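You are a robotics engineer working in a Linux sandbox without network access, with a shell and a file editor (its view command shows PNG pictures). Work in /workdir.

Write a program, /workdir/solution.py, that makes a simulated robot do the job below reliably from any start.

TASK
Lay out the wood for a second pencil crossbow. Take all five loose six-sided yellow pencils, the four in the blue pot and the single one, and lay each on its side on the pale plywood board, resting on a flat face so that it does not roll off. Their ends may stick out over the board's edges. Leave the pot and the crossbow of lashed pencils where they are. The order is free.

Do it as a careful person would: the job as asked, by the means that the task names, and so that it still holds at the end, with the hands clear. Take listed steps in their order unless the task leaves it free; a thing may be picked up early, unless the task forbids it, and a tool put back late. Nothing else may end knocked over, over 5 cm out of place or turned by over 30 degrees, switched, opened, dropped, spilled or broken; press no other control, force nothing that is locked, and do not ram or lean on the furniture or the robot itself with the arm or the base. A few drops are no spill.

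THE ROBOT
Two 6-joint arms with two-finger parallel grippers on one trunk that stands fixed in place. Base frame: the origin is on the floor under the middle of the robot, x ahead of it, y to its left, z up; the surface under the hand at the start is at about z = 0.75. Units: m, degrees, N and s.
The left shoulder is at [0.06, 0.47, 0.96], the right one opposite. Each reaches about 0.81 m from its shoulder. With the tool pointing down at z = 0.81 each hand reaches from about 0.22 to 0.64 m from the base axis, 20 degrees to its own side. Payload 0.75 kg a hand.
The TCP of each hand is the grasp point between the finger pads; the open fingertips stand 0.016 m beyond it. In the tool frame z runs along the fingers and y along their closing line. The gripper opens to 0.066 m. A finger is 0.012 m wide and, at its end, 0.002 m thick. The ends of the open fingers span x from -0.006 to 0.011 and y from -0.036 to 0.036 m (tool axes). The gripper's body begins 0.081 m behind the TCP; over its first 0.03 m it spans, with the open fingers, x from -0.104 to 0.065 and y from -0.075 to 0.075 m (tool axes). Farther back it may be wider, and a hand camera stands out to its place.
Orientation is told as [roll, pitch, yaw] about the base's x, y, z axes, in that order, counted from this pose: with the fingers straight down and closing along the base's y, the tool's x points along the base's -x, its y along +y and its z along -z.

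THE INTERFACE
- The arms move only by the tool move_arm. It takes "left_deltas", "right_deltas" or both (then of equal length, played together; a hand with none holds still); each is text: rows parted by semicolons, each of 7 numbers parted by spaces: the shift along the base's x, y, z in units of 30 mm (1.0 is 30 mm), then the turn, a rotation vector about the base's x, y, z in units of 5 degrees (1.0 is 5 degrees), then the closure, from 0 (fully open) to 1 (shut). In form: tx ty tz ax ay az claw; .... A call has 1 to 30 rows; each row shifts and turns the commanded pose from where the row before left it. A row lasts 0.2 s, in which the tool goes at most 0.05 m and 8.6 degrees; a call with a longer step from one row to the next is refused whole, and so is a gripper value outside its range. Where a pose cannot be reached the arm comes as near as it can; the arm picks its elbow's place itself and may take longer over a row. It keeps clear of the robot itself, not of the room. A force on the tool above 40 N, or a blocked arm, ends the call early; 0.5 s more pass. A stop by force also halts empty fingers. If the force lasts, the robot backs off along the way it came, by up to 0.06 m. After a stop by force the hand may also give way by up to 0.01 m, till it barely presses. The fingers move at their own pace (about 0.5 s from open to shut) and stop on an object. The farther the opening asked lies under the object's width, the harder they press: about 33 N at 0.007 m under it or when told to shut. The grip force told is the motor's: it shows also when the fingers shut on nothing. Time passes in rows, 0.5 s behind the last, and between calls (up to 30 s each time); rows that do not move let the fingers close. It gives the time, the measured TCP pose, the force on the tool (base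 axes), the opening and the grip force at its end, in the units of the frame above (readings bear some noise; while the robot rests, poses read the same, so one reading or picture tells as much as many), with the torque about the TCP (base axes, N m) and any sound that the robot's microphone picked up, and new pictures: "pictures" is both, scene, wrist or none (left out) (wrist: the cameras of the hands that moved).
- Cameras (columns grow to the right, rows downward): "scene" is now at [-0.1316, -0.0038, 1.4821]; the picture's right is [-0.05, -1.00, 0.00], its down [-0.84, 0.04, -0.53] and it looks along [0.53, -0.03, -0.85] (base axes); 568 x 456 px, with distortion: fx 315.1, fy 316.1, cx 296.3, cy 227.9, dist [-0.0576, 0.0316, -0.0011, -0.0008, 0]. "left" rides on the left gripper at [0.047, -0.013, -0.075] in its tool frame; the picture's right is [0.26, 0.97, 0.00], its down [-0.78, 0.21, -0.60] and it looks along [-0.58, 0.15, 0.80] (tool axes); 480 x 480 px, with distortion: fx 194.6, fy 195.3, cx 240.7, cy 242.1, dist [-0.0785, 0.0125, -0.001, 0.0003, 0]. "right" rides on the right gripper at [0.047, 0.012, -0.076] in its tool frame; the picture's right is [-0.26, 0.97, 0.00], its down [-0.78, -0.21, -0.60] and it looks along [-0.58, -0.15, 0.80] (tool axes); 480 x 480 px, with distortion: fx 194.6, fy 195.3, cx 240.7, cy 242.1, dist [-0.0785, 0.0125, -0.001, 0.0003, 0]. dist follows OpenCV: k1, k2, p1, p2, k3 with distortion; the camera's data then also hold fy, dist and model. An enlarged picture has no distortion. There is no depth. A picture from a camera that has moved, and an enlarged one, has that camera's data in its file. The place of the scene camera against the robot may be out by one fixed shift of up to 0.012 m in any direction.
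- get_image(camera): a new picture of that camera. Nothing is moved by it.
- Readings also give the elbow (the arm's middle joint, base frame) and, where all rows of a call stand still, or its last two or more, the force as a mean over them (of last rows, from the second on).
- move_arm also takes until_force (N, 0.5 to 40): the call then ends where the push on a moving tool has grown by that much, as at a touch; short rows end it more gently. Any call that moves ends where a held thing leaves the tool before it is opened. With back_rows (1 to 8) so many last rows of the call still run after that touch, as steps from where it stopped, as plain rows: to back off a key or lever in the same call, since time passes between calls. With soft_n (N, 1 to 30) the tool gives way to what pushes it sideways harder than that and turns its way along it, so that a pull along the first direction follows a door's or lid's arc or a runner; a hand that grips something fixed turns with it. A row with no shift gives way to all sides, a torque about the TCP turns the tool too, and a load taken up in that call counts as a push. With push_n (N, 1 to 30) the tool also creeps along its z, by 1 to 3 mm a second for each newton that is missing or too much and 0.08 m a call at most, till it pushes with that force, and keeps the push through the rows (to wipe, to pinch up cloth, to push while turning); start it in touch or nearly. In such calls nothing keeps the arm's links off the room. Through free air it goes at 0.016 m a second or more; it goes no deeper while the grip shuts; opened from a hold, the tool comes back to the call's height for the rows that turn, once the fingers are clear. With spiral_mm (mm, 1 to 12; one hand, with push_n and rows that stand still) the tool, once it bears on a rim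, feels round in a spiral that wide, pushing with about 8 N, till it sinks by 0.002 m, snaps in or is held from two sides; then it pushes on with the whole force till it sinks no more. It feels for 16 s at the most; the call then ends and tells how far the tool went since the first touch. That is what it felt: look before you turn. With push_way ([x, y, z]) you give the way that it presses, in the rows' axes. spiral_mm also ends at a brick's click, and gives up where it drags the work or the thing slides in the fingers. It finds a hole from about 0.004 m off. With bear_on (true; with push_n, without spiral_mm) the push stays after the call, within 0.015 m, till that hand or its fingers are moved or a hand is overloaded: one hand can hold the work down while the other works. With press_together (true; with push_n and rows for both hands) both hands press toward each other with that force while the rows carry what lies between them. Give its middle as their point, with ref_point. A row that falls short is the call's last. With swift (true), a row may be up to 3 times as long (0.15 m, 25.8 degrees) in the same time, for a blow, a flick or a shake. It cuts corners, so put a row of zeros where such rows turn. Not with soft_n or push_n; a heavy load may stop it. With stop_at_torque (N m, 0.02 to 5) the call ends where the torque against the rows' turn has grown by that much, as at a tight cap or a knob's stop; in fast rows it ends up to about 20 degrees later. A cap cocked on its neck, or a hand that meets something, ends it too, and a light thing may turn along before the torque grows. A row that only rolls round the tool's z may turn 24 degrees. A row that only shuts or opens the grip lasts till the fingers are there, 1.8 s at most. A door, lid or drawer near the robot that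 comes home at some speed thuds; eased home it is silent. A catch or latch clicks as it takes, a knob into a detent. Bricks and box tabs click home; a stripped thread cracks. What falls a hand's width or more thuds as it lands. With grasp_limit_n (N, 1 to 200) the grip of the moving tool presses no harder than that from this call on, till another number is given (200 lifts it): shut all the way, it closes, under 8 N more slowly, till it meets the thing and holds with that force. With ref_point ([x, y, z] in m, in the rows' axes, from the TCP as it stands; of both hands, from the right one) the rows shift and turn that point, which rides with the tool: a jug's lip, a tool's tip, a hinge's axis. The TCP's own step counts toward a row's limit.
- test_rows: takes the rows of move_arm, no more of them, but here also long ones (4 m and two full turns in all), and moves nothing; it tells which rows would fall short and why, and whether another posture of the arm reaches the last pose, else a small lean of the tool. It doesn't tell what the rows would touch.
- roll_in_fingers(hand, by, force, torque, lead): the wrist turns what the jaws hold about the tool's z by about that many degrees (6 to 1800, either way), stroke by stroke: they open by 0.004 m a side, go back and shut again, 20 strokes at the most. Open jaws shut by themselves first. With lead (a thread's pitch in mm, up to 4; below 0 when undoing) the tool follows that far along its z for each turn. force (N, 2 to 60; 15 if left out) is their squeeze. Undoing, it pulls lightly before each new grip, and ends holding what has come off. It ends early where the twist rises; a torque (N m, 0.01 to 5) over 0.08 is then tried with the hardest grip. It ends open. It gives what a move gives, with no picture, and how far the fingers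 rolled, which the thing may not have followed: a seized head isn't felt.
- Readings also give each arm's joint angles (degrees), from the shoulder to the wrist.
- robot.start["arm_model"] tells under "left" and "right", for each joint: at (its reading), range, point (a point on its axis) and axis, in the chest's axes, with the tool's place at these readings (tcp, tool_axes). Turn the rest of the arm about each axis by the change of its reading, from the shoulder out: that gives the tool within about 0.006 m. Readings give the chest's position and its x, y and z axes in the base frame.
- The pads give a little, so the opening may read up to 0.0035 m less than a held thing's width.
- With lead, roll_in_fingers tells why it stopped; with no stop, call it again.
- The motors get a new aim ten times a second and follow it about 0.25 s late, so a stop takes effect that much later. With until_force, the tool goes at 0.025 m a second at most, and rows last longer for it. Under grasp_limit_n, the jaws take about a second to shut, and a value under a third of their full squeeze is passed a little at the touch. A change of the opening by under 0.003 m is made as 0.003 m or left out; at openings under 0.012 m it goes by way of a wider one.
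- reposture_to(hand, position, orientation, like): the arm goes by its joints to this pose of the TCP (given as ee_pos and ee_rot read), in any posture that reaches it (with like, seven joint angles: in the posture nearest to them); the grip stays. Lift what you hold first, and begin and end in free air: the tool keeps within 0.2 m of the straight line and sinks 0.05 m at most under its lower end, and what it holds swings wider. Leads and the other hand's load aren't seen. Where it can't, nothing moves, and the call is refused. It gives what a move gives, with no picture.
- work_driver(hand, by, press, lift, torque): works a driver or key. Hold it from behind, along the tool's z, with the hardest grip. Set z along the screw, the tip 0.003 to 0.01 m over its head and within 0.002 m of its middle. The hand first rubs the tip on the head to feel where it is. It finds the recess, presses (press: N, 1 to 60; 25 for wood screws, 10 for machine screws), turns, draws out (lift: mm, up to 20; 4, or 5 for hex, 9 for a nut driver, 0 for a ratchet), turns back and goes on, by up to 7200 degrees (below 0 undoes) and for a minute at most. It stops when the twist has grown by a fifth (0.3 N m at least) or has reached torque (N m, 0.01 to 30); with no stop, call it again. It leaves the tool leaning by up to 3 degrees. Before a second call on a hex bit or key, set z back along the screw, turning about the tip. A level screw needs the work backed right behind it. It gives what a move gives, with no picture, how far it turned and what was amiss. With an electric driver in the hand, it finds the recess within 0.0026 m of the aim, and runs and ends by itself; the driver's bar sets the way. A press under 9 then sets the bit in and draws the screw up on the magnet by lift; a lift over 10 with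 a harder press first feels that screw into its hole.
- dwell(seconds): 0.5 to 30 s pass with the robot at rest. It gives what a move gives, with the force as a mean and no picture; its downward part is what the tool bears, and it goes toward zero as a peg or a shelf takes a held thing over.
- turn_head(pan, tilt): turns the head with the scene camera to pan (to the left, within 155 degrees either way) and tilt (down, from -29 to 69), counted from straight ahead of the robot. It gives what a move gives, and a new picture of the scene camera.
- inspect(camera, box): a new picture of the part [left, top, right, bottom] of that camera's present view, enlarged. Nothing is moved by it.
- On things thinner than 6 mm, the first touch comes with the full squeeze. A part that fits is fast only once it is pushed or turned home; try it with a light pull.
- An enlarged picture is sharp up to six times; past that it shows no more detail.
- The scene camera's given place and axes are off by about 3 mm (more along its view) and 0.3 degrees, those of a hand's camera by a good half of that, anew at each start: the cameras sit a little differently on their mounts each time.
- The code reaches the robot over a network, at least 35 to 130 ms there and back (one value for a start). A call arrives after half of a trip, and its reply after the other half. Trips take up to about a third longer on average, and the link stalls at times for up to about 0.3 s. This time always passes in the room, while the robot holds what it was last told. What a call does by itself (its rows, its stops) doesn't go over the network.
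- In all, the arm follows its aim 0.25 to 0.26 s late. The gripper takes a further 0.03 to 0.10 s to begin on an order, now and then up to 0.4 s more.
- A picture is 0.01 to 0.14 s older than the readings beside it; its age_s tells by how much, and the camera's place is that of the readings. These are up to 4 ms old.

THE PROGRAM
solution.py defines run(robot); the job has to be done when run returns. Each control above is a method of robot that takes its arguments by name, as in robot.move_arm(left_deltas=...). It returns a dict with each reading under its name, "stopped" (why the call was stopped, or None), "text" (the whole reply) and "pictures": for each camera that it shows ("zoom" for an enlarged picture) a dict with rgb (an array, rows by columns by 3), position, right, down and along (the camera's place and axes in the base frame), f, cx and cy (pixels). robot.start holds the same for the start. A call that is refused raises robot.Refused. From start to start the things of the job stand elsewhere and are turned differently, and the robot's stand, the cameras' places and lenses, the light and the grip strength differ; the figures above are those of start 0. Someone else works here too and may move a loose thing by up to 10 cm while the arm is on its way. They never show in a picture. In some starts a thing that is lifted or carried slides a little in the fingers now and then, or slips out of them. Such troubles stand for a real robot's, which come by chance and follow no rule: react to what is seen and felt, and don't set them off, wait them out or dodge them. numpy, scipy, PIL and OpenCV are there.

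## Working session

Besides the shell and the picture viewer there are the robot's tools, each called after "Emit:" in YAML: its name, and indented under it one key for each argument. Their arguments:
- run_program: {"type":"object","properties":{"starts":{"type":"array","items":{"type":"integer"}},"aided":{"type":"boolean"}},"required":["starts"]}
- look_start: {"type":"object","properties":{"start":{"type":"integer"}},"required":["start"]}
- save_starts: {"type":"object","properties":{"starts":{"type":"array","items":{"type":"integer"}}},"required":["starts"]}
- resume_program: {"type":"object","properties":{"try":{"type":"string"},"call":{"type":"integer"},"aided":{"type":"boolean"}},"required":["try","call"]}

Start 0 reads:
time: 0.0
left_ee_pos: [0.287, 0.0401, 1.0409]
left_ee_rot: [0.7, 0.5, -0.1]
left_ft_force: [0.6, -0.3, -0.1]
left_moment: [0.02, 0.03, 0.02]
left_opening: 0.0659
left_grasp_force: 0.1
left_joint angles: [62.1, 27.7, 0.0, 54.2, 0.1, 99.0, 62.0]
left_elbow: [0.15, 0.2999, 1.1982]
right_ee_pos: [0.3815, -0.3804, 1.0781]
right_ee_rot: [-0.2, 0.3, 0.1]
right_ft_force: [0.5, -0.3, 0.4]
right_moment: [0.04, 0.06, 0.02]
right_opening: 0.0659
right_grasp_force: 0.0
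right_joint angles: [15.6, -4.6, 0.0, 91.9, 0.0, 93.1, 15.5]
right_elbow: [0.0939, -0.4601, 1.264]
chest position: [-0.0, -0.0001, 0.9601]
chest axes: [[1.0, -0.0002, 0.0], [0.0002, 1.0, 0.0], [0.0, 0.0, 1.0]]
head pan, tilt: [-2.9, 57.8]
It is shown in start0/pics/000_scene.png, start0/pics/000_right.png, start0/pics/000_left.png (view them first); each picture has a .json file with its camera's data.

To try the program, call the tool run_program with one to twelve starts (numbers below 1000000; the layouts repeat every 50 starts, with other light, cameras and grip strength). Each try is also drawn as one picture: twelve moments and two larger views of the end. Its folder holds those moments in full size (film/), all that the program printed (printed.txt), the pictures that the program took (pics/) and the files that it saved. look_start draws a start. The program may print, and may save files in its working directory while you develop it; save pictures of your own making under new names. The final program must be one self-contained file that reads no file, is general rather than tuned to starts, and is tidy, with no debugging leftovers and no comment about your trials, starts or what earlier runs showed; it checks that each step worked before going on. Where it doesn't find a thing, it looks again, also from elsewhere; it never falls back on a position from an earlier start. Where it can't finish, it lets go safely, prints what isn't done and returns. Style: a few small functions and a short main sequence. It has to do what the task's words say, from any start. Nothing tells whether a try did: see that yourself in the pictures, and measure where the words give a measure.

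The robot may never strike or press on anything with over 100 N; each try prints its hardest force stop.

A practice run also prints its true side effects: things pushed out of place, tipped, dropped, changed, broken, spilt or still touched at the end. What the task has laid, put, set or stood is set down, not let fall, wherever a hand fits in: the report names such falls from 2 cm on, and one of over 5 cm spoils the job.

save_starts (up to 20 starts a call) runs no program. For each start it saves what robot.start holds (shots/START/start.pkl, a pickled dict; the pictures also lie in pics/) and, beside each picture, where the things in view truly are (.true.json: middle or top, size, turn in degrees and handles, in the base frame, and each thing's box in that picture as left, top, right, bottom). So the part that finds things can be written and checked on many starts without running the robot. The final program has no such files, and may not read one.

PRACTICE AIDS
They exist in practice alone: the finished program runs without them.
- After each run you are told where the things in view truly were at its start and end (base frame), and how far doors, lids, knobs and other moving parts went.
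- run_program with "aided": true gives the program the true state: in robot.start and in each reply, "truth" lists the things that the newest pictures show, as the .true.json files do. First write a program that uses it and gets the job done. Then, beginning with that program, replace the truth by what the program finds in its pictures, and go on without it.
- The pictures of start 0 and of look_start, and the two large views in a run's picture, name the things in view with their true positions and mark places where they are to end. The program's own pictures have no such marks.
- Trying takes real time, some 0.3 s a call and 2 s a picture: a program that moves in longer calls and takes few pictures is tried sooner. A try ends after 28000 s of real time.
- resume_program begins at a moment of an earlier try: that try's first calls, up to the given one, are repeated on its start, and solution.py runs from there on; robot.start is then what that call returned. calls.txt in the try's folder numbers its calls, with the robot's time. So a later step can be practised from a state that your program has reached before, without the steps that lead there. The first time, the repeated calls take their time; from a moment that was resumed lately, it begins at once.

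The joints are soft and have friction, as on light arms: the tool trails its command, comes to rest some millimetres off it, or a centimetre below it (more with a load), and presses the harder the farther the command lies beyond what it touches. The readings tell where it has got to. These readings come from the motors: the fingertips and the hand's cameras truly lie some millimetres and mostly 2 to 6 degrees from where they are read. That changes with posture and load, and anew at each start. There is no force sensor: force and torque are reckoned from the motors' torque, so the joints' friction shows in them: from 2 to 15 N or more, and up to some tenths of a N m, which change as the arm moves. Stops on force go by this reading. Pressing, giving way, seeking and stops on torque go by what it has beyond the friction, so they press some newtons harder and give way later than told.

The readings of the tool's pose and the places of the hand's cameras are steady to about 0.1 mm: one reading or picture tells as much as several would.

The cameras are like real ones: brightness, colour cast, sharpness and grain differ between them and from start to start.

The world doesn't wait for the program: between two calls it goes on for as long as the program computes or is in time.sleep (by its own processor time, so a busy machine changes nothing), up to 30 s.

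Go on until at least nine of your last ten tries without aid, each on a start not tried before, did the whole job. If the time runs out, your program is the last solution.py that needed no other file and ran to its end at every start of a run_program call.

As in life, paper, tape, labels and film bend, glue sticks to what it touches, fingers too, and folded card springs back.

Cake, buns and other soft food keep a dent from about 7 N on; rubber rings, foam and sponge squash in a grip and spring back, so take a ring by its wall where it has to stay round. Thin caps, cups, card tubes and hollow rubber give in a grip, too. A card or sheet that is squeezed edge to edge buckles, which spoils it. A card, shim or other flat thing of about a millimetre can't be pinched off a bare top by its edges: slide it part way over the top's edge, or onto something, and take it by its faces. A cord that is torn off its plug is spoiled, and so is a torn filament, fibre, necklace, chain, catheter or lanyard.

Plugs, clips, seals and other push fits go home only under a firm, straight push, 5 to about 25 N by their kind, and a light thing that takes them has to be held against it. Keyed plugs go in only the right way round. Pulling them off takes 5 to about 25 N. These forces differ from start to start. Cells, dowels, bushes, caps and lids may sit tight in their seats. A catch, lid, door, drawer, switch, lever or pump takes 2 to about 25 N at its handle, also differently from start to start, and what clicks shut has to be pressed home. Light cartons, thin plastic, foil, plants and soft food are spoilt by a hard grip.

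```bash
cd /workdir; ls -laR . | head -50; cat start0/pics/*.json; nproc; free -g; python3 -V; python3 -c "import cv2, scipy, numpy; print(cv2.__version__, scipy.__version__, numpy.__version__)"
```

```text
.:
total 16
drwxr-xr-x  4 agent agent 4096 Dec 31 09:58 .
drwxr-xr-x 22 root  root  4096 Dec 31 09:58 ..
drwxr-xr-x  2 agent agent 4096 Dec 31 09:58 pics
drwxr-xr-x  3 agent agent 4096 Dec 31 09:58 start0

./pics:
total 8
drwxr-xr-x 2 agent agent 4096 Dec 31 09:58 .
drwxr-xr-x 4 agent agent 4096 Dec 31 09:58 ..

./start0:
total 12
drwxr-xr-x 3 agent agent 4096 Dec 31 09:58 .
drwxr-xr-x 4 agent agent 4096 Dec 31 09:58 ..
drwxr-xr-x 2 agent agent 4096 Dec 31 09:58 pics

./start0/pics:
total 960
drwxr-xr-x 2 agent agent   4096 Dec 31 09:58 .
drwxr-xr-x 3 agent agent   4096 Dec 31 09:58 ..
-rw-r--r-- 1 agent agent    272 Jan  1  1970 000_left.json
-rw-r--r-- 1 agent agent 303213 Jan  1  1970 000_left.png
-rw-r--r-- 1 agent agent    279 Jan  1  1970 000_right.json
-rw-r--r-- 1 agent agent 317768 Jan  1  1970 000_right.png
-rw-r--r-- 1 agent agent    281 Jan  1  1970 000_scene.json
-rw-r--r-- 1 agent agent 332515 Jan  1  1970 000_scene.png
{"position": [0.2397, 0.0265, 1.1166], "right": [-0.255, 0.9669, 0.0123], "down": [0.78, 0.1982, 0.5935], "along": [0.5714, 0.161, -0.8047], "f": 194.6, "cx": 240.7, "cy": 242.1, "fy": 195.3, "dist": [-0.0785, 0.0125, -0.001, 0.0003, 0], "model": "radial", "age_s": 0.026}{"position": [0.3354, -0.3675, 1.1539], "right": [0.2538, 0.9672, -0.0045], "down": [0.7787, -0.2016, 0.5941], "along": [0.5737, -0.1544, -0.8044], "f": 194.6, "cx": 240.7, "cy": 242.1, "fy": 195.3, "dist": [-0.0785, 0.0125, -0.001, 0.0003, 0], "model": "radial", "age_s": 0.042}{"position": [-0.1316, -0.0038, 1.4821], "right": [-0.0511, -0.9987, 0.0], "down": [-0.8447, 0.0432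, -0.5335], "along": [0.5328, -0.0272, -0.8458], "f": 315.1, "cx": 296.3, "cy": 227.9, "fy": 316.1, "dist": [-0.0576, 0.0316, -0.0011, -0.0008, 0], "model": "radial", "age_s": 0.036}2
               total        used        free      shared  buff/cache   available
Mem:               3           0           3           0           0           3
Swap:              0           0           0
Python 3.13.15
4.12.0 1.16.1 2.3.5
```

View /workdir/start0/pics/000_scene.png

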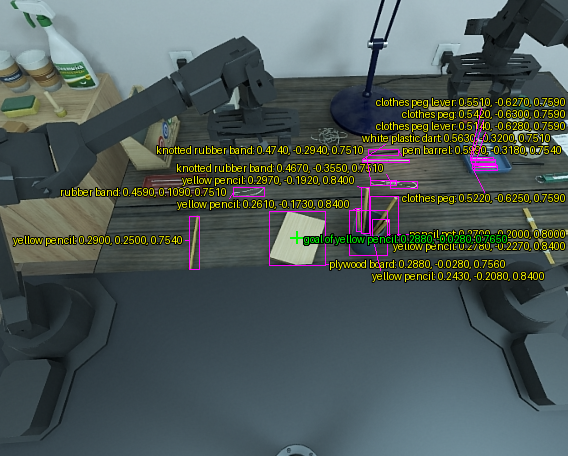

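View /workdir/start0/pics/000_right.png

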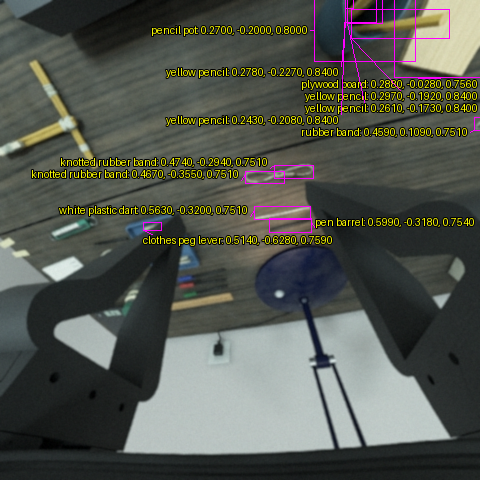

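View /workdir/start0/pics/000_left.png

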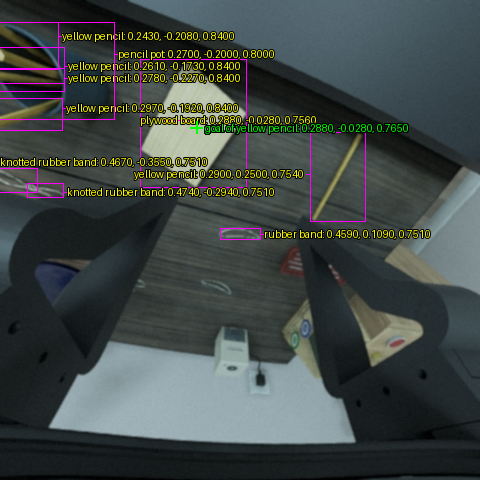

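Emit:
save_starts:
  starts: [0,1,2,3,4,5,6,7,8,9,10,11,12,13,14,15,16,17,18,19]

```text
shots/0: start.pkl, pics/000_scene.true.json, pics/000_right.true.json, pics/000_left.true.json
shots/1: start.pkl, pics/000_scene.true.json, pics/000_right.true.json, pics/000_left.true.json
shots/2: start.pkl, pics/000_scene.true.json, pics/000_right.true.json, pics/000_left.true.json
shots/3: start.pkl, pics/000_scene.true.json, pics/000_right.true.json, pics/000_left.true.json
shots/4: start.pkl, pics/000_scene.true.json, pics/000_right.true.json, pics/000_left.true.json
shots/5: start.pkl, pics/000_scene.true.json, pics/000_right.true.json, pics/000_left.true.json
shots/6: start.pkl, pics/000_scene.true.json, pics/000_right.true.json, pics/000_left.true.json
shots/7: start.pkl, pics/000_scene.true.json, pics/000_right.true.json, pics/000_left.true.json
shots/8: start.pkl, pics/000_scene.true.json, pics/000_right.true.json, pics/000_left.true.json
shots/9: start.pkl, pics/000_scene.true.json, pics/000_right.true.json, pics/000_left.true.json
shots/10: start.pkl, pics/000_scene.true.json, pics/000_right.true.json, pics/000_left.true.json
shots/11: start.pkl, pics/000_scene.true.json, pics/000_right.true.json, pics/000_left.true.json
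shots/12: start.pkl, pics/000_scene.true.json, pics/000_right.true.json, pics/000_left.true.json
shots/13: start.pkl, pics/000_scene.true.json, pics/000_right.true.json, pics/000_left.true.json
shots/14: start.pkl, pics/000_scene.true.json, pics/000_right.true.json, pics/000_left.true.json
shots/15: start.pkl, pics/000_scene.true.json, pics/000_right.true.json, pics/000_left.true.json
shots/16: start.pkl, pics/000_scene.true.json, pics/000_right.true.json, pics/000_left.true.json
shots/17: start.pkl, pics/000_scene.true.json, pics/000_right.true.json, pics/000_left.true.json
shots/18: start.pkl, pics/000_scene.true.json, pics/000_right.true.json, pics/000_left.true.json
shots/19: start.pkl, pics/000_scene.true.json, pics/000_right.true.json, pics/000_left.true.json
```

```bash
cd /workdir; ls -R shots | head -30; cat shots/0/pics/*scene.true.json; ls pics
```

```text
shots:
0
1
10
11
12
13
14
15
16
17
18
19
2
3
4
5
6
7
8
9

shots/0:
pics
start.pkl

shots/0/pics:
000_left.json
000_left.png
000_left.true.json
{"time_s": 0.0, "things": [{"name": "yellow pencil", "centre": [0.278, -0.227, 0.84], "size": [0.008, 0.007, 0.175], "yaw": -90.0, "tilt": 12, "foot_top_z": [0.754, 0.927], "box": [370, 196, 398, 236]}, {"name": "plywood board", "centre": [0.288, -0.028, 0.756], "size": [0.15, 0.11, 0.012], "yaw": 159.0, "tilt": 0, "foot_top_z": [0.75, 0.762], "box": [269, 211, 325, 265]}, {"name": "yellow pencil", "centre": [0.297, -0.192, 0.84], "size": [0.008, 0.007, 0.175], "yaw": -90.0, "tilt": 12, "foot_top_z": [0.754, 0.927], "box": [361, 187, 369, 233]}, {"name": "yellow pencil", "centre": [0.261, -0.173, 0.84], "size": [0.008, 0.007, 0.175], "yaw": -90.0, "tilt": 12, "foot_top_z": [0.754, 0.927], "box": [356, 208, 361, 231]}, {"name": "yellow pencil", "centre": [0.243, -0.208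, 0.84], "size": [0.008, 0.007, 0.175], "yaw": -90.0, "tilt": 12, "foot_top_z": [0.754, 0.927], "box": [372, 219, 389, 236]}, {"name": "yellow pencil", "centre": [0.29, 0.25, 0.754], "size": [0.008, 0.007, 0.175], "yaw": -90.0, "tilt": 90, "foot_top_z": [0.75, 0.757], "box": [189, 216, 199, 269]}, {"name": "knotted rubber band", "centre": [0.467, -0.355, 0.751], "corners": [[0.475, -0.318, 0.753], [0.468, -0.317, 0.753], [0.454, -0.39, 0.751], [0.466, -0.391, 0.751]], "top_z": 0.753, "box": [390, 181, 417, 188]}, {"name": "rubber band", "centre": [0.459, 0.109, 0.751], "corners": [[0.474, 0.068, 0.751], [0.457, 0.155, 0.751], [0.454, 0.153, 0.751], [0.466, 0.069, 0.751]], "top_z": 0.751, "box": [233, 187, 264, 196]}, {"name": "knotted rubber band", "centre": [0.474, -0.294, 0.751], "corners": [[0.484, -0.259, 0.751], [0.474, -0.257, 0.751], [0.467, -0.331, 0.751], [0.475, -0.331, 0.751]], "top_z": 0.753, "box": [370, 180, 396, 185]}, {"name": "pencil pot", "centre": [0.27, -0.2, 0.8], "size": [0.076, 0.074, 0.1], "yaw": -90.0, "tilt": 0, "foot_top_z": [0.75, 0.85], "box": [349, 210, 387, 255]}, {"name": "white plastic dart", "centre": [0.563, -0.32, 0.751], "size": [0.152, 0.006, 0.003], "yaw": -90.0, "tilt": 0, "foot_top_z": [0.75, 0.753], "box": [362, 159, 409, 162]}, {"name": "pen barrel", "centre": [0.599, -0.318, 0.754], "size": [0.1, 0.009, 0.008], "yaw": 93.0, "tilt": 0, "foot_top_z": [0.75, 0.758], "box": [368, 149, 398, 155]}, {"name": "clothes peg lever", "centre": [0.514, -0.628, 0.759], "handles": [[0.51, -0.596, 0.759]], "moves": "turns", "axis": [0.0, 0.0, -1.0], "pivot": [0.518, -0.626, 0.759], "now": -0.0, "shut_open": [0.0, 19.0], "box": [474, 165, 497, 170]}, {"name": "clothes peg", "centre": [0.522, -0.625, 0.759], "size": [0.072, 0.009, 0.009], "yaw":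 -90.0, "tilt": 0, "foot_top_z": [0.754, 0.763], "box": [472, 164, 496, 167]}, {"name": "clothes peg", "centre": [0.542, -0.63, 0.759], "size": [0.072, 0.011, 0.009], "yaw": -90.0, "tilt": 0, "foot_top_z": [0.754, 0.763], "box": [471, 159, 495, 163]}, {"name": "clothes peg lever", "centre": [0.551, -0.627, 0.759], "handles": [[0.553, -0.659, 0.759]], "moves": "turns", "axis": [0.0, 0.0, -1.0], "pivot": [0.546, -0.629, 0.759], "now": -0.0, "shut_open": [0.0, 19.0], "box": [470, 157, 493, 160]}]}
```

```bash
cd /workdir; cat > show.py <<'E'
import pickle, json, numpy as np
d=pickle.load(open('shots/0/start.pkl','rb'))
for k,v in d.items():
    if k=='pictures':
        for c,p in v.items(): print(c,{a:(b if a!='rgb' else b.shape) for a,b in p.items()})
    else: print(k,':',v)
for s in range(20):
    t=json.load(open(f'shots/{s}/pics/000_scene.true.json'))['things']
    d=pickle.load(open(f'shots/{s}/start.pkl','rb'))
    print(s, d['left_ee_pos'], d['right_ee_pos'], d['pictures']['scene']['position'], [d[k] for k in d if 'head' in k or 'chest p' in k])
    for x in t:
        if x['name'] in('plywood board','pencil pot','yellow pencil') or 'cross' in x['name']: print('    ',x['name'],x['centre'],x.get('size'),x.get('yaw'),x.get('tilt'),x.get('foot_top_z'))
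E
python3 show.py
python3 -c "
from PIL import Image
W=Image.new('RGB',(568*3,456*3))
for i in range(9): W.paste(Image.open(f'shots/{i}/pics/000_scene.png'),(568*(i%3),456*(i//3)))
W.save('m0.png')"
```

```text
stopped : None
text : time: 0.0
left_ee_pos: [0.287, 0.0401, 1.0409]
left_ee_rot: [0.7, 0.5, -0.1]
left_ft_force: [0.6, -0.3, -0.1]
left_moment: [0.02, 0.03, 0.02]
left_opening: 0.0659
left_grasp_force: 0.1
left_joint angles: [62.1, 27.7, 0.0, 54.2, 0.1, 99.0, 62.0]
left_elbow: [0.15, 0.2999, 1.1982]
right_ee_pos: [0.3815, -0.3804, 1.0781]
right_ee_rot: [-0.2, 0.3, 0.1]
right_ft_force: [0.5, -0.3, 0.4]
right_moment: [0.04, 0.06, 0.02]
right_opening: 0.0659
right_grasp_force: 0.0
right_joint angles: [15.6, -4.6, 0.0, 91.9, 0.0, 93.1, 15.5]
right_elbow: [0.0939, -0.4601, 1.264]
chest position: [-0.0, -0.0001, 0.9601]
chest axes: [[1.0, -0.0002, 0.0], [0.0002, 1.0, 0.0], [0.0, 0.0, 1.0]]
head pan, tilt: [-2.9, 57.8]
time : 0.0
left_ee_pos : [0.287, 0.0401, 1.0409]
left_ee_rot : [0.7, 0.5, -0.1]
left_ft_force : [0.6, -0.3, -0.1]
left_moment : [0.02, 0.03, 0.02]
left_opening : 0.0659
left_grasp_force : 0.1
left_joint angles : [62.1, 27.7, 0.0, 54.2, 0.1, 99.0, 62.0]
left_elbow : [0.15, 0.2999, 1.1982]
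right_ee_pos : [0.3815, -0.3804, 1.0781]
right_ee_rot : [-0.2, 0.3, 0.1]
right_ft_force : [0.5, -0.3, 0.4]
right_moment : [0.04, 0.06, 0.02]
right_opening : 0.0659
right_grasp_force : 0.0
right_joint angles : [15.6, -4.6, 0.0, 91.9, 0.0, 93.1, 15.5]
right_elbow : [0.0939, -0.4601, 1.264]
chest position : [-0.0, -0.0001, 0.9601]
chest axes : [[1.0, -0.0002, 0.0], [0.0002, 1.0, 0.0], [0.0, 0.0, 1.0]]
head pan, tilt : [-2.9, 57.8]
scene {'position': array([-0.1316, -0.0038,  1.4821]), 'right': array([-0.0511, -0.9987,  0.    ]), 'down': array([-0.8447,  0.0432, -0.5335]), 'along': array([ 0.5328, -0.0272, -0.8458]), 'f': 315.1, 'cx': 296.3, 'cy': 227.9, 'fy': 316.1, 'dist': array([-0.0576,  0.0316, -0.0011, -0.0008,  0.    ]), 'model': 'radial', 'age_s': 0.036, 'rgb': (456, 568, 3)}
right {'position': array([ 0.3354, -0.3675,  1.1539]), 'right': array([ 0.2538,  0.9672, -0.0045]), 'down': array([ 0.7787, -0.2016,  0.5941]), 'along': array([ 0.5737, -0.1544, -0.8044]), 'f': 194.6, 'cx': 240.7, 'cy': 242.1, 'fy': 195.3, 'dist': array([-0.0785,  0.0125, -0.001 ,  0.0003,  0.    ]), 'model': 'radial', 'age_s': 0.042, 'rgb': (480, 480, 3)}
left {'position': array([0.2397, 0.0265, 1.1166]), 'right': array([-0.255 ,  0.9669,  0.0123]), 'down': array([0.78  , 0.1982, 0.5935]), 'along': array([ 0.5714,  0.161 , -0.8047]), 'f': 194.6, 'cx': 240.7, 'cy': 242.1, 'fy': 195.3, 'dist': array([-0.0785,  0.0125, -0.001 ,  0.0003,  0.    ]), 'model': 'radial', 'age_s': 0.026, 'rgb': (480, 480, 3)}
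arm_model : {'left': {'at': [62.09, 27.66, 0.01, 54.17, 0.14, 99.03, 61.99], 'range': [[-175.0, 175.0], [-104.0, 70.0], [0.0, 0.0], [2.0, 178.0], [-175.0, 175.0], [-105.0, 126.0], [-175.0, 175.0]], 'point': [[0.06, 0.47, -0.048], [0.06, 0.47, 0.0], [0.06, 0.47, 0.0], [0.1499, 0.3003, 0.2381], [0.2426, 0.1254, 0.2665], [0.2889, 0.0379, 0.2807], [0.2879, 0.0392, 0.176]], 'axis': [[0.0, 0.0, -1.0], [0.8837, 0.4681, 0.0], [0.0, 0.0, 0.0], [0.8837, 0.4681, 0.0], [-0.4634, 0.8747, -0.1421], [0.8838, 0.4678, -0.0024], [0.0092, -0.0121, 0.9999]], 'slides': [False, False, False, False, False, False, False], 'tcp': [0.2871, 0.0403, 0.081], 'tool_axes': [[-1.0, 0.0012, 0.0084], [0.0013, 0.9999, 0.0121], [-0.0084, 0.0121, -0.9999]]}, 'right': {'at': [15.63, -4.57, 0.0, 91.86, -0.05, 93.12, 15.49], 'range': [[-175.0, 175.0], [-104.0, 70.0], [0.0, 0.0], [2.0, 178.0], [-175.0, 175.0], [-105.0, 126.0], [-175.0, 175.0]], 'point': [[0.06, -0.47, -0.0481], [0.06, -0.47, 0.0], [0.06, -0.47, 0.0], [0.0941, -0.4604, 0.3038], [0.2865, -0.4066, 0.3132], [0.3827, -0.3797, 0.318], [0.382, -0.38, 0.2132]], 'axis': [[0.0, 0.0, 1.0], [-0.2694, 0.963, 0.0], [0.0, 0.0, 0.0], [-0.2694, 0.963, 0.0], [0.962, 0.2691, 0.0473], [-0.2694, 0.963, -0.0008], [-0.0067, -0.0027, -1.0]], 'slides': [False, False, False, False, False, False, False], 'tcp': [0.3815, -0.3803, 0.1182], 'tool_axes': [[-1.0, -0.0016, 0.0059], [-0.0016, 1.0, -0.0027], [-0.0059, -0.0027, -1.0]]}}
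0 [0.287, 0.0401, 1.0409] [0.3815, -0.3804, 1.0781] [-0.1316 -0.0038  1.4821] [[-0.0, -0.0001, 0.9601], [-2.9, 57.8]]
     yellow pencil [0.278, -0.227, 0.84] [0.008, 0.007, 0.175] -90.0 12 [0.754, 0.927]
     plywood board [0.288, -0.028, 0.756] [0.15, 0.11, 0.012] 159.0 0 [0.75, 0.762]
     yellow pencil [0.297, -0.192, 0.84] [0.008, 0.007, 0.175] -90.0 12 [0.754, 0.927]
     yellow pencil [0.261, -0.173, 0.84] [0.008, 0.007, 0.175] -90.0 12 [0.754, 0.927]
     yellow pencil [0.243, -0.208, 0.84] [0.008, 0.007, 0.175] -90.0 12 [0.754, 0.927]
     yellow pencil [0.29, 0.25, 0.754] [0.008, 0.007, 0.175] -90.0 90 [0.75, 0.757]
     pencil pot [0.27, -0.2, 0.8] [0.076, 0.074, 0.1] -90.0 0 [0.75, 0.85]
1 [0.3371, 0.1091, 0.9976] [0.3696, -0.1964, 1.015] [-0.1179 -0.0045  1.4996] [[-0.0, -0.0, 0.96], [-3.0, 45.7]]
     yellow pencil [0.328, -0.227, 0.84] [0.008, 0.007, 0.175] -90.0 12 [0.754, 0.927]
     plywood board [0.342, 0.104, 0.756] [0.15, 0.11, 0.012] -72.0 0 [0.75, 0.762]
     yellow pencil [0.347, -0.192, 0.84] [0.008, 0.007, 0.175] -90.0 12 [0.754, 0.927]
     yellow pencil [0.311, -0.173, 0.84] [0.008, 0.007, 0.175] -90.0 12 [0.754, 0.927]
     yellow pencil [0.293, -0.208, 0.84] [0.008, 0.007, 0.175] -90.0 12 [0.754, 0.927]
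     yellow pencil [0.34, 0.25, 0.754] [0.008, 0.007, 0.175] -90.0 90 [0.75, 0.757]
     pencil pot [0.32, -0.2, 0.8] [0.076, 0.074, 0.1] -90.0 0 [0.75, 0.85]
2 [0.3519, 0.0396, 0.9555] [0.3481, -0.2319, 1.0846] [-0.1254  0.0184  1.4915] [[0.0001, 0.0001, 0.9601], [12.7, 51.0]]
     yellow pencil [0.328, -0.227, 0.84] [0.008, 0.007, 0.175] -90.0 12 [0.754, 0.927]
     plywood board [0.31, 0.022, 0.756] [0.15, 0.11, 0.012] 54.0 0 [0.75, 0.762]
     yellow pencil [0.347, -0.192, 0.84] [0.008, 0.007, 0.175] -90.0 12 [0.754, 0.927]
     yellow pencil [0.311, -0.173, 0.84] [0.008, 0.007, 0.175] -90.0 12 [0.754, 0.927]
     yellow pencil [0.293, -0.208, 0.84] [0.008, 0.007, 0.175] -90.0 12 [0.754, 0.927]
     yellow pencil [0.34, 0.25, 0.754] [0.008, 0.007, 0.175] -90.0 90 [0.75, 0.757]
     pencil pot [0.32, -0.2, 0.8] [0.076, 0.074, 0.1] -90.0 0 [0.75, 0.85]
3 [0.2855, 0.0523, 1.0845] [0.4149, -0.2892, 1.0132] [-0.1282  0.0095  1.4863] [[0.0, -0.0002, 0.9598], [6.8, 54.6]]
     yellow pencil [0.278, -0.227, 0.84] [0.008, 0.007, 0.175] -90.0 12 [0.754, 0.927]
     plywood board [0.343, -0.012, 0.756] [0.15, 0.11, 0.012] -59.0 0 [0.75, 0.762]
     yellow pencil [0.297, -0.192, 0.84] [0.008, 0.007, 0.175] -90.0 12 [0.754, 0.927]
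     yellow pencil [0.261, -0.173, 0.84] [0.008, 0.007, 0.175] -90.0 12 [0.754, 0.927]
     yellow pencil [0.243, -0.208, 0.84] [0.008, 0.007, 0.175] -90.0 12 [0.754, 0.927]
     yellow pencil [0.29, 0.25, 0.754] [0.008, 0.007, 0.175] -90.0 90 [0.75, 0.757]
     pencil pot [0.27, -0.2, 0.8] [0.076, 0.074, 0.1] -90.0 0 [0.75, 0.85]
4 [0.3298, 0.1287, 1.0548] [0.3723, -0.1894, 0.9904] [-0.1249  0.0041  1.4897] [[0.0, 0.0002, 0.9599], [2.8, 52.2]]
     yellow pencil [0.378, -0.227, 0.84] [0.008, 0.007, 0.175] -90.0 12 [0.754, 0.927]
     plywood board [0.318, 0.128, 0.756] [0.15, 0.11, 0.012] 143.0 0 [0.75, 0.762]
     yellow pencil [0.397, -0.192, 0.84] [0.008, 0.007, 0.175] -90.0 12 [0.754, 0.927]
     yellow pencil [0.361, -0.173, 0.84] [0.008, 0.007, 0.175] -90.0 12 [0.754, 0.927]
     yellow pencil [0.343, -0.208, 0.84] [0.008, 0.007, 0.175] -90.0 12 [0.754, 0.927]
     yellow pencil [0.39, 0.25, 0.754] [0.008, 0.007, 0.175] -90.0 90 [0.75, 0.757]
     pencil pot [0.37, -0.2, 0.8] [0.076, 0.074, 0.1] -90.0 0 [0.75, 0.85]
5 [0.2856, 0.0512, 1.0393] [0.3661, -0.2564, 1.0353] [-0.1239 -0.0152  1.4926] [[-0.0, -0.0001, 0.96], [-10.4, 50.2]]
     yellow pencil [0.328, -0.277, 0.84] [0.008, 0.007, 0.175] -90.0 12 [0.754, 0.927]
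     plywood board [0.378, 0.061, 0.756] [0.15, 0.11, 0.012] -105.0 0 [0.75, 0.762]
     yellow pencil [0.347, -0.242, 0.84] [0.008, 0.007, 0.175] -90.0 12 [0.754, 0.927]
     yellow pencil [0.311, -0.223, 0.84] [0.008, 0.007, 0.175] -90.0 12 [0.754, 0.927]
     yellow pencil [0.293, -0.258, 0.84] [0.008, 0.007, 0.175] -90.0 12 [0.754, 0.927]
     yellow pencil [0.34, 0.2, 0.754] [0.008, 0.007, 0.175] -90.0 90 [0.75, 0.757]
     pencil pot [0.32, -0.25, 0.8] [0.076, 0.074, 0.1] -90.0 0 [0.75, 0.85]
6 [0.3505, 0.0514, 1.0236] [0.3409, -0.2423, 1.0852] [-0.1371 -0.0144  1.478 ] [[0.0001, -0.0001, 0.96], [-11.7, 60.9]]
     yellow pencil [0.328, -0.227, 0.84] [0.008, 0.007, 0.175] -90.0 12 [0.754, 0.927]
     plywood board [0.304, -0.04, 0.756] [0.15, 0.11, 0.012] -8.0 0 [0.75, 0.762]
     yellow pencil [0.347, -0.192, 0.84] [0.008, 0.007, 0.175] -90.0 12 [0.754, 0.927]
     yellow pencil [0.311, -0.173, 0.84] [0.008, 0.007, 0.175] -90.0 12 [0.754, 0.927]
     yellow pencil [0.293, -0.208, 0.84] [0.008, 0.007, 0.175] -90.0 12 [0.754, 0.927]
     yellow pencil [0.34, 0.25, 0.754] [0.008, 0.007, 0.175] -90.0 90 [0.75, 0.757]
     pencil pot [0.32, -0.2, 0.8] [0.076, 0.074, 0.1] -90.0 0 [0.75, 0.85]
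7 [0.3502, 0.0475, 0.9557] [0.4887, -0.3477, 0.9799] [-0.1279 -0.0242  1.4904] [[-0.0, 0.0, 0.96], [-17.0, 51.8]]
     yellow pencil [0.379, -0.277, 0.84] [0.008, 0.007, 0.175] -90.0 12 [0.754, 0.927]
     plywood board [0.42, 0.032, 0.756] [0.15, 0.11, 0.012] -24.0 0 [0.75, 0.762]
     yellow pencil [0.397, -0.242, 0.84] [0.008, 0.007, 0.175] -90.0 12 [0.754, 0.927]
     yellow pencil [0.361, -0.223, 0.84] [0.008, 0.007, 0.175] -90.0 12 [0.754, 0.927]
     yellow pencil [0.343, -0.258, 0.84] [0.008, 0.007, 0.175] -90.0 12 [0.754, 0.927]
     yellow pencil [0.39, 0.2, 0.754] [0.008, 0.007, 0.175] -90.0 90 [0.75, 0.757]
     pencil pot [0.37, -0.25, 0.8] [0.076, 0.074, 0.1] -90.0 0 [0.75, 0.85]
8 [0.3372, 0.1099, 1.0456] [0.3038, -0.1817, 1.084] [-0.1193 -0.018   1.5001] [[-0.0, -0.0, 0.9598], [-11.6, 45.3]]
     yellow pencil [0.328, -0.177, 0.84] [0.008, 0.007, 0.175] -90.0 12 [0.754, 0.927]
     plywood board [0.301, -0.006, 0.756] [0.15, 0.11, 0.012] 11.0 0 [0.75, 0.762]
     yellow pencil [0.347, -0.142, 0.84] [0.008, 0.007, 0.175] -90.0 12 [0.754, 0.927]
     yellow pencil [0.311, -0.123, 0.84] [0.008, 0.007, 0.175] -90.0 12 [0.754, 0.927]
     yellow pencil [0.293, -0.158, 0.84] [0.008, 0.007, 0.175] -90.0 12 [0.754, 0.927]
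     yellow pencil [0.34, 0.3, 0.754] [0.008, 0.007, 0.175] -90.0 90 [0.75, 0.757]
     pencil pot [0.32, -0.15, 0.8] [0.076, 0.074, 0.1] -90.0 0 [0.75, 0.85]
9 [0.343, 0.0881, 0.9772] [0.3212, -0.1485, 1.0265] [-0.1243 -0.0029  1.4902] [[0.0003, 0.0001, 0.9599], [-2.0, 51.8]]
     yellow pencil [0.329, -0.177, 0.84] [0.008, 0.007, 0.175] -90.0 12 [0.754, 0.927]
     plywood board [0.367, 0.072, 0.756] [0.15, 0.11, 0.012] -178.0 0 [0.75, 0.762]
     yellow pencil [0.347, -0.142, 0.84] [0.008, 0.007, 0.175] -90.0 12 [0.754, 0.927]
     yellow pencil [0.311, -0.123, 0.84] [0.008, 0.007, 0.175] -90.0 12 [0.754, 0.927]
     yellow pencil [0.293, -0.158, 0.84] [0.008, 0.007, 0.175] -90.0 12 [0.754, 0.927]
     yellow pencil [0.34, 0.3, 0.754] [0.008, 0.007, 0.175] -90.0 90 [0.75, 0.757]
     pencil pot [0.32, -0.15, 0.8] [0.076, 0.074, 0.1] -90.0 0 [0.75, 0.85]
10 [0.2882, -0.0287, 0.9551] [0.3149, -0.3861, 0.9968] [-0.1345 -0.027   1.4839] [[-0.0, -0.0001, 0.9601], [-20.4, 56.3]]
     yellow pencil [0.279, -0.277, 0.84] [0.008, 0.007, 0.175] -90.0 12 [0.754, 0.927]
     plywood board [0.329, -0.06, 0.756] [0.15, 0.11, 0.012] 121.0 0 [0.75, 0.762]
     yellow pencil [0.297, -0.242, 0.84] [0.008, 0.007, 0.175] -90.0 12 [0.754, 0.927]
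     yellow pencil [0.261, -0.223, 0.84] [0.008, 0.007, 0.175] -90.0 12 [0.754, 0.927]
     yellow pencil [0.243, -0.258, 0.84] [0.008, 0.007, 0.175] -90.0 12 [0.754, 0.927]
     yellow pencil [0.29, 0.2, 0.754] [0.008, 0.007, 0.175] -90.0 90 [0.75, 0.757]
     pencil pot [0.27, -0.25, 0.8] [0.076, 0.074, 0.1] -90.0 0 [0.75, 0.85]
11 [0.3504, 0.0474, 0.9563] [0.3504, -0.3189, 1.0047] [-1.3050e-01 -6.0000e-04  1.4831e+00] [[-0.0, -0.0, 0.96], [-0.4, 57.0]]
     yellow pencil [0.278, -0.227, 0.84] [0.008, 0.007, 0.175] -90.0 12 [0.754, 0.927]
     plywood board [0.382, -0.031, 0.756] [0.15, 0.11, 0.012] 61.0 0 [0.75, 0.762]
     yellow pencil [0.297, -0.192, 0.84] [0.008, 0.007, 0.175] -90.0 12 [0.754, 0.927]
     yellow pencil [0.261, -0.173, 0.84] [0.008, 0.007, 0.175] -90.0 12 [0.754, 0.927]
     yellow pencil [0.243, -0.208, 0.84] [0.008, 0.007, 0.175] -90.0 12 [0.754, 0.927]
     yellow pencil [0.29, 0.25, 0.754] [0.008, 0.007, 0.175] -90.0 90 [0.75, 0.757]
     pencil pot [0.27, -0.2, 0.8] [0.076, 0.074, 0.1] -90.0 0 [0.75, 0.85]
12 [0.3407, 0.0964, 0.9962] [0.3301, -0.1287, 1.0576] [-0.1359 -0.0016  1.4777] [[0.0001, -0.0002, 0.9599], [-1.3, 61.1]]
     yellow pencil [0.278, -0.177, 0.84] [0.008, 0.007, 0.175] -90.0 12 [0.754, 0.927]
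     plywood board [0.341, 0.106, 0.756] [0.15, 0.11, 0.012] -74.0 0 [0.75, 0.762]
     yellow pencil [0.297, -0.142, 0.84] [0.008, 0.007, 0.175] -90.0 12 [0.754, 0.927]
     yellow pencil [0.261, -0.123, 0.84] [0.008, 0.007, 0.175] -90.0 12 [0.754, 0.927]
     yellow pencil [0.243, -0.158, 0.84] [0.008, 0.007, 0.175] -90.0 12 [0.754, 0.927]
     yellow pencil [0.29, 0.3, 0.754] [0.008, 0.007, 0.175] -90.0 90 [0.75, 0.757]
     pencil pot [0.27, -0.15, 0.8] [0.076, 0.074, 0.1] -90.0 0 [0.75, 0.85]
13 [0.345, 0.0801, 0.9861] [0.3529, -0.2258, 1.0627] [-0.1186  0.0038  1.4984] [[0.0001, -0.0001, 0.96], [2.4, 46.3]]
     yellow pencil [0.378, -0.227, 0.84] [0.008, 0.007, 0.175] -90.0 12 [0.754, 0.927]
     plywood board [0.39, 0.117, 0.756] [0.15, 0.11, 0.012] -135.0 0 [0.75, 0.762]
     yellow pencil [0.397, -0.192, 0.84] [0.008, 0.007, 0.175] -90.0 12 [0.754, 0.927]
     yellow pencil [0.361, -0.173, 0.84] [0.008, 0.007, 0.175] -90.0 12 [0.754, 0.927]
     yellow pencil [0.343, -0.208, 0.84] [0.008, 0.007, 0.175] -90.0 12 [0.754, 0.927]
     yellow pencil [0.39, 0.25, 0.754] [0.008, 0.007, 0.175] -90.0 90 [0.75, 0.757]
     pencil pot [0.37, -0.2, 0.8] [0.076, 0.074, 0.1] -90.0 0 [0.75, 0.85]
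14 [0.3534, 0.007, 0.9551] [0.394, -0.3563, 0.9997] [-0.1349  0.0131  1.4798] [[0.0001, 0.0, 0.9599], [10.3, 59.5]]
     yellow pencil [0.279, -0.227, 0.84] [0.008, 0.007, 0.175] -90.0 12 [0.754, 0.927]
     plywood board [0.377, -0.061, 0.756] [0.15, 0.11, 0.012] -178.0 0 [0.75, 0.762]
     yellow pencil [0.297, -0.192, 0.84] [0.008, 0.007, 0.175] -90.0 12 [0.754, 0.927]
     yellow pencil [0.261, -0.173, 0.84] [0.008, 0.007, 0.175] -90.0 12 [0.754, 0.927]
     yellow pencil [0.243, -0.208, 0.84] [0.008, 0.007, 0.175] -90.0 12 [0.754, 0.927]
     yellow pencil [0.29, 0.25, 0.754] [0.008, 0.007, 0.175] -90.0 90 [0.75, 0.757]
     pencil pot [0.27, -0.2, 0.8] [0.076, 0.074, 0.1] -90.0 0 [0.75, 0.85]
15 [0.2861, 0.0495, 1.086] [0.3081, -0.1745, 1.0588] [-0.1244 -0.0142  1.4916] [[-0.0002, 0.0001, 0.9602], [-9.7, 50.9]]
     yellow pencil [0.378, -0.227, 0.84] [0.008, 0.007, 0.175] -90.0 12 [0.754, 0.927]
     plywood board [0.316, 0.033, 0.756] [0.15, 0.11, 0.012] 145.0 0 [0.75, 0.762]
     yellow pencil [0.397, -0.192, 0.84] [0.008, 0.007, 0.175] -90.0 12 [0.754, 0.927]
     yellow pencil [0.361, -0.173, 0.84] [0.008, 0.007, 0.175] -90.0 12 [0.754, 0.927]
     yellow pencil [0.343, -0.208, 0.84] [0.008, 0.007, 0.175] -90.0 12 [0.754, 0.927]
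     yellow pencil [0.39, 0.25, 0.754] [0.008, 0.007, 0.175] -90.0 90 [0.75, 0.757]
     pencil pot [0.37, -0.2, 0.8] [0.076, 0.074, 0.1] -90.0 0 [0.75, 0.85]
16 [0.2753, 0.0914, 1.0602] [0.3089, -0.1739, 1.0877] [-0.1448  0.0091  1.4709] [[-0.0, 0.0001, 0.96], [8.2, 67.0]]
     yellow pencil [0.328, -0.227, 0.84] [0.008, 0.007, 0.175] -90.0 12 [0.754, 0.927]
     plywood board [0.3, 0.112, 0.756] [0.15, 0.11, 0.012] -46.0 0 [0.75, 0.762]
     yellow pencil [0.347, -0.192, 0.84] [0.008, 0.007, 0.175] -90.0 12 [0.754, 0.927]
     yellow pencil [0.311, -0.173, 0.84] [0.008, 0.007, 0.175] -90.0 12 [0.754, 0.927]
     yellow pencil [0.293, -0.208, 0.84] [0.008, 0.007, 0.175] -90.0 12 [0.754, 0.927]
     yellow pencil [0.34, 0.25, 0.754] [0.008, 0.007, 0.175] -90.0 90 [0.75, 0.757]
     pencil pot [0.32, -0.2, 0.8] [0.076, 0.074, 0.1] -90.0 0 [0.75, 0.85]
17 [0.2851, 0.0547, 1.0521] [0.3378, -0.2468, 1.0677] [-0.1157 -0.0111  1.5043] [[0.0, 0.0001, 0.9599], [-7.0, 42.6]]
     yellow pencil [0.378, -0.227, 0.84] [0.008, 0.007, 0.175] -90.0 12 [0.754, 0.927]
     plywood board [0.393, 0.002, 0.756] [0.15, 0.11, 0.012] -165.0 0 [0.75, 0.762]
     yellow pencil [0.397, -0.192, 0.84] [0.008, 0.007, 0.175] -90.0 12 [0.754, 0.927]
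     yellow pencil [0.361, -0.173, 0.84] [0.008, 0.007, 0.175] -90.0 12 [0.754, 0.927]
     yellow pencil [0.343, -0.208, 0.84] [0.008, 0.007, 0.175] -90.0 12 [0.754, 0.927]
     yellow pencil [0.39, 0.25, 0.754] [0.008, 0.007, 0.175] -90.0 90 [0.75, 0.757]
     pencil pot [0.37, -0.2, 0.8] [0.076, 0.074, 0.1] -90.0 0 [0.75, 0.85]
18 [0.2839, 0.0591, 1.0555] [0.362, -0.2092, 1.0005] [-0.1251 -0.0083  1.4897] [[-0.0, -0.0001, 0.9599], [-5.8, 52.2]]
     yellow pencil [0.328, -0.227, 0.84] [0.008, 0.007, 0.175] -90.0 12 [0.754, 0.927]
     plywood board [0.299, 0.109, 0.756] [0.15, 0.11, 0.012] -126.0 0 [0.75, 0.762]
     yellow pencil [0.347, -0.192, 0.84] [0.008, 0.007, 0.175] -90.0 12 [0.754, 0.927]
     yellow pencil [0.311, -0.173, 0.84] [0.008, 0.007, 0.175] -90.0 12 [0.754, 0.927]
     yellow pencil [0.293, -0.208, 0.84] [0.008, 0.007, 0.175] -90.0 12 [0.754, 0.927]
     yellow pencil [0.34, 0.25, 0.754] [0.008, 0.007, 0.175] -90.0 90 [0.75, 0.757]
     pencil pot [0.32, -0.2, 0.8] [0.076, 0.074, 0.1] -90.0 0 [0.75, 0.85]
19 [0.3433, 0.0864, 1.0259] [0.3111, -0.1693, 1.0748] [-0.1429 -0.0198  1.4742] [[-0.0, 0.0001, 0.9599], [-17.2, 64.0]]
     yellow pencil [0.328, -0.227, 0.84] [0.008, 0.007, 0.175] -90.0 12 [0.754, 0.927]
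     plywood board [0.337, 0.112, 0.756] [0.15, 0.11, 0.012] -24.0 0 [0.75, 0.762]
     yellow pencil [0.347, -0.192, 0.84] [0.008, 0.007, 0.175] -90.0 12 [0.754, 0.927]
     yellow pencil [0.311, -0.173, 0.84] [0.008, 0.007, 0.175] -90.0 12 [0.754, 0.927]
     yellow pencil [0.293, -0.208, 0.84] [0.008, 0.007, 0.175] -90.0 12 [0.754, 0.927]
     yellow pencil [0.34, 0.25, 0.754] [0.008, 0.007, 0.175] -90.0 90 [0.75, 0.757]
     pencil pot [0.32, -0.2, 0.8] [0.076, 0.074, 0.1] -90.0 0 [0.75, 0.85]
```

View /workdir/m0.png

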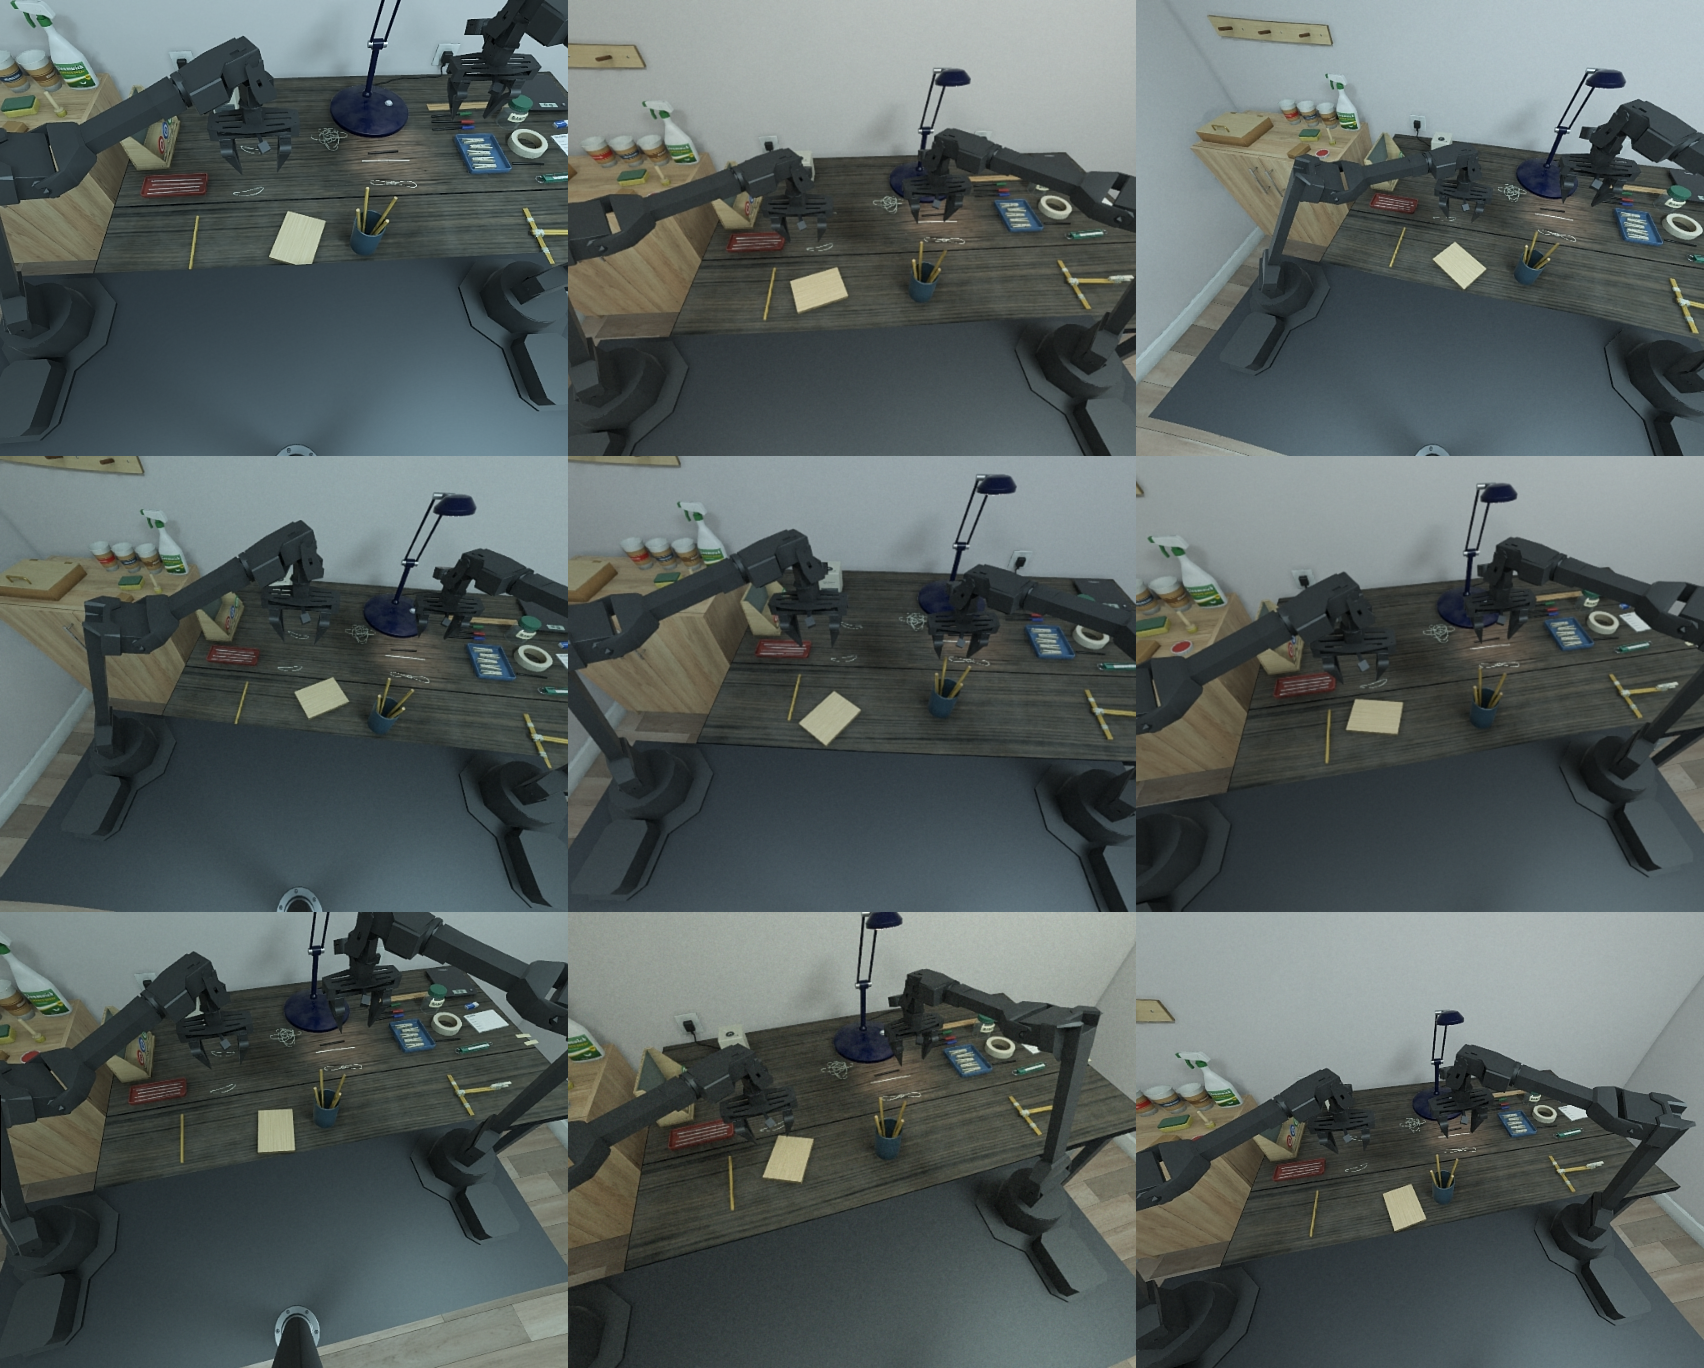

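```bash
cd /workdir; cat > solution.py <<'E'
import numpy as np, pickle, time
from scipy.spatial.transform import Rotation as Rot
R0=np.diag([-1.,1,-1])
LOG=[]
def pose(r,h):
    return np.array(r[h+'_ee_pos']), Rot.from_euler('xyz',r[h+'_ee_rot'],degrees=True).as_matrix()@R0
def proj(c,p):
    d=np.array(p)-c['position']; z=d@c['along']
    return c['cx']+c['f']*(d@c['right'])/z, c['cy']+c['f']*(d@c['down'])/z
def run(robot):
    r=robot.start
    cmd={h:pose(r,h) for h in('left','right')}
    def go(h,p,R,claw=0,pics='none',**k):
        p0,Rp=cmd[h]; d=np.array(p)-p0; w=Rot.from_matrix(R@Rp.T).as_rotvec(degrees=True)
        n=int(max(np.linalg.norm(d)/0.03,np.linalg.norm(w)/7.5))+1
        row=' '.join('%.5f'%v for v in [*(d/n/0.03),*(w/n/5),claw])
        t=time.time()
        r=robot.move_arm(**{h+'_deltas':';'.join([row]*n+['0 0 0 0 0 0 %f'%claw]*2)},pictures=pics,**k)
        cmd[h]=(np.array(p,float),R)
        pm,Rm=pose(r,h)
        print(h,np.round(p,3),'err mm',np.round((pm-p)*1000,1),'deg',np.round(Rot.from_matrix(Rm@R.T).as_rotvec(degrees=True),1),r[h+'_joint angles'],r[h+'_ft_force'],r[h+'_opening'],r['stopped'],r['time'],round(time.time()-t,1))
        LOG.append(r); return r
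    def ori(az,tilt,roll=0):
        return Rot.from_euler('ZYZ',[az,-tilt,roll],degrees=True).as_matrix()@R0
    T={t['name']:t for t in r['truth']} if isinstance(r['truth'],list) else None
    print(type(r['truth']), str(r['truth'])[:300])
    pot=np.array(T['pencil pot']['centre']); bd=np.array(T['plywood board']['centre'])
    c=r['pictures']['scene']
    for p in (pot+[0,0,0.04],bd,pot+[0.02,0.45,-0.05]):
        u,v=proj(c,p); z=robot.inspect(camera='scene',box=[int(u-45),int(v-45),int(u+45),int(v+45)]); LOG.append(z)
    print(z['text']); print({k:(v if k!='rgb' else v.shape) for k,v in z['pictures']['zoom'].items()})
    go('left',[0.3,0.3,1.0],ori(-30,0),pics='both')
    go('left',[pot[0]+0.02,pot[1]+0.45,0.85],ori(0,0),pics='both')
    go('left',[pot[0]+0.02,pot[1]+0.45,0.80],ori(0,0),claw=0.5,pics='wrist')
    go('left',[pot[0]+0.02,pot[1]+0.45,0.80],ori(0,0),claw=1,pics='wrist')
    go('left',[pot[0]+0.02,pot[1]+0.45,0.80],ori(0,0),claw=1)
    go('left',[0.3,0.4,1.05],ori(0,0))
    go('right',[bd[0],bd[1],1.0],ori(60,0),pics='both')
    go('right',[bd[0],bd[1],0.88],ori(60,0),pics='both')
    go('right',[bd[0],bd[1],0.88],ori(60,30),pics='both')
    go('right',[bd[0],bd[1],1.0],ori(60,30),pics='wrist')
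    go('right',[pot[0]-0.02,pot[1]-0.03,1.0],ori(50,50),pics='both')
    go('right',[pot[0]-0.06,pot[1]-0.08,0.95],ori(50,60),pics='both')
    go('right',[pot[0]-0.02,pot[1]-0.03,1.02],ori(50,50))
    go('right',[pot[0]-0.02,pot[1]-0.03,1.02],ori(50,50,85),pics='both')
    r=go('right',[pot[0]-0.02,pot[1]-0.03,0.98],ori(50,50,170),pics='both')
    print(r['text'])
    go('right',[bd[0],bd[1],1.0],ori(60,30,170),pics='wrist')
    go('right',[bd[0],bd[1],0.88],ori(60,30,170),pics='both')
    print(robot.test_rows(right_deltas='3 3 0 0 0 0 0;3 3 0 0 0 0 0')['text'])
    pickle.dump([robot.start]+LOG,open('log.pkl','wb'))
E
```

```text
(no output)
```

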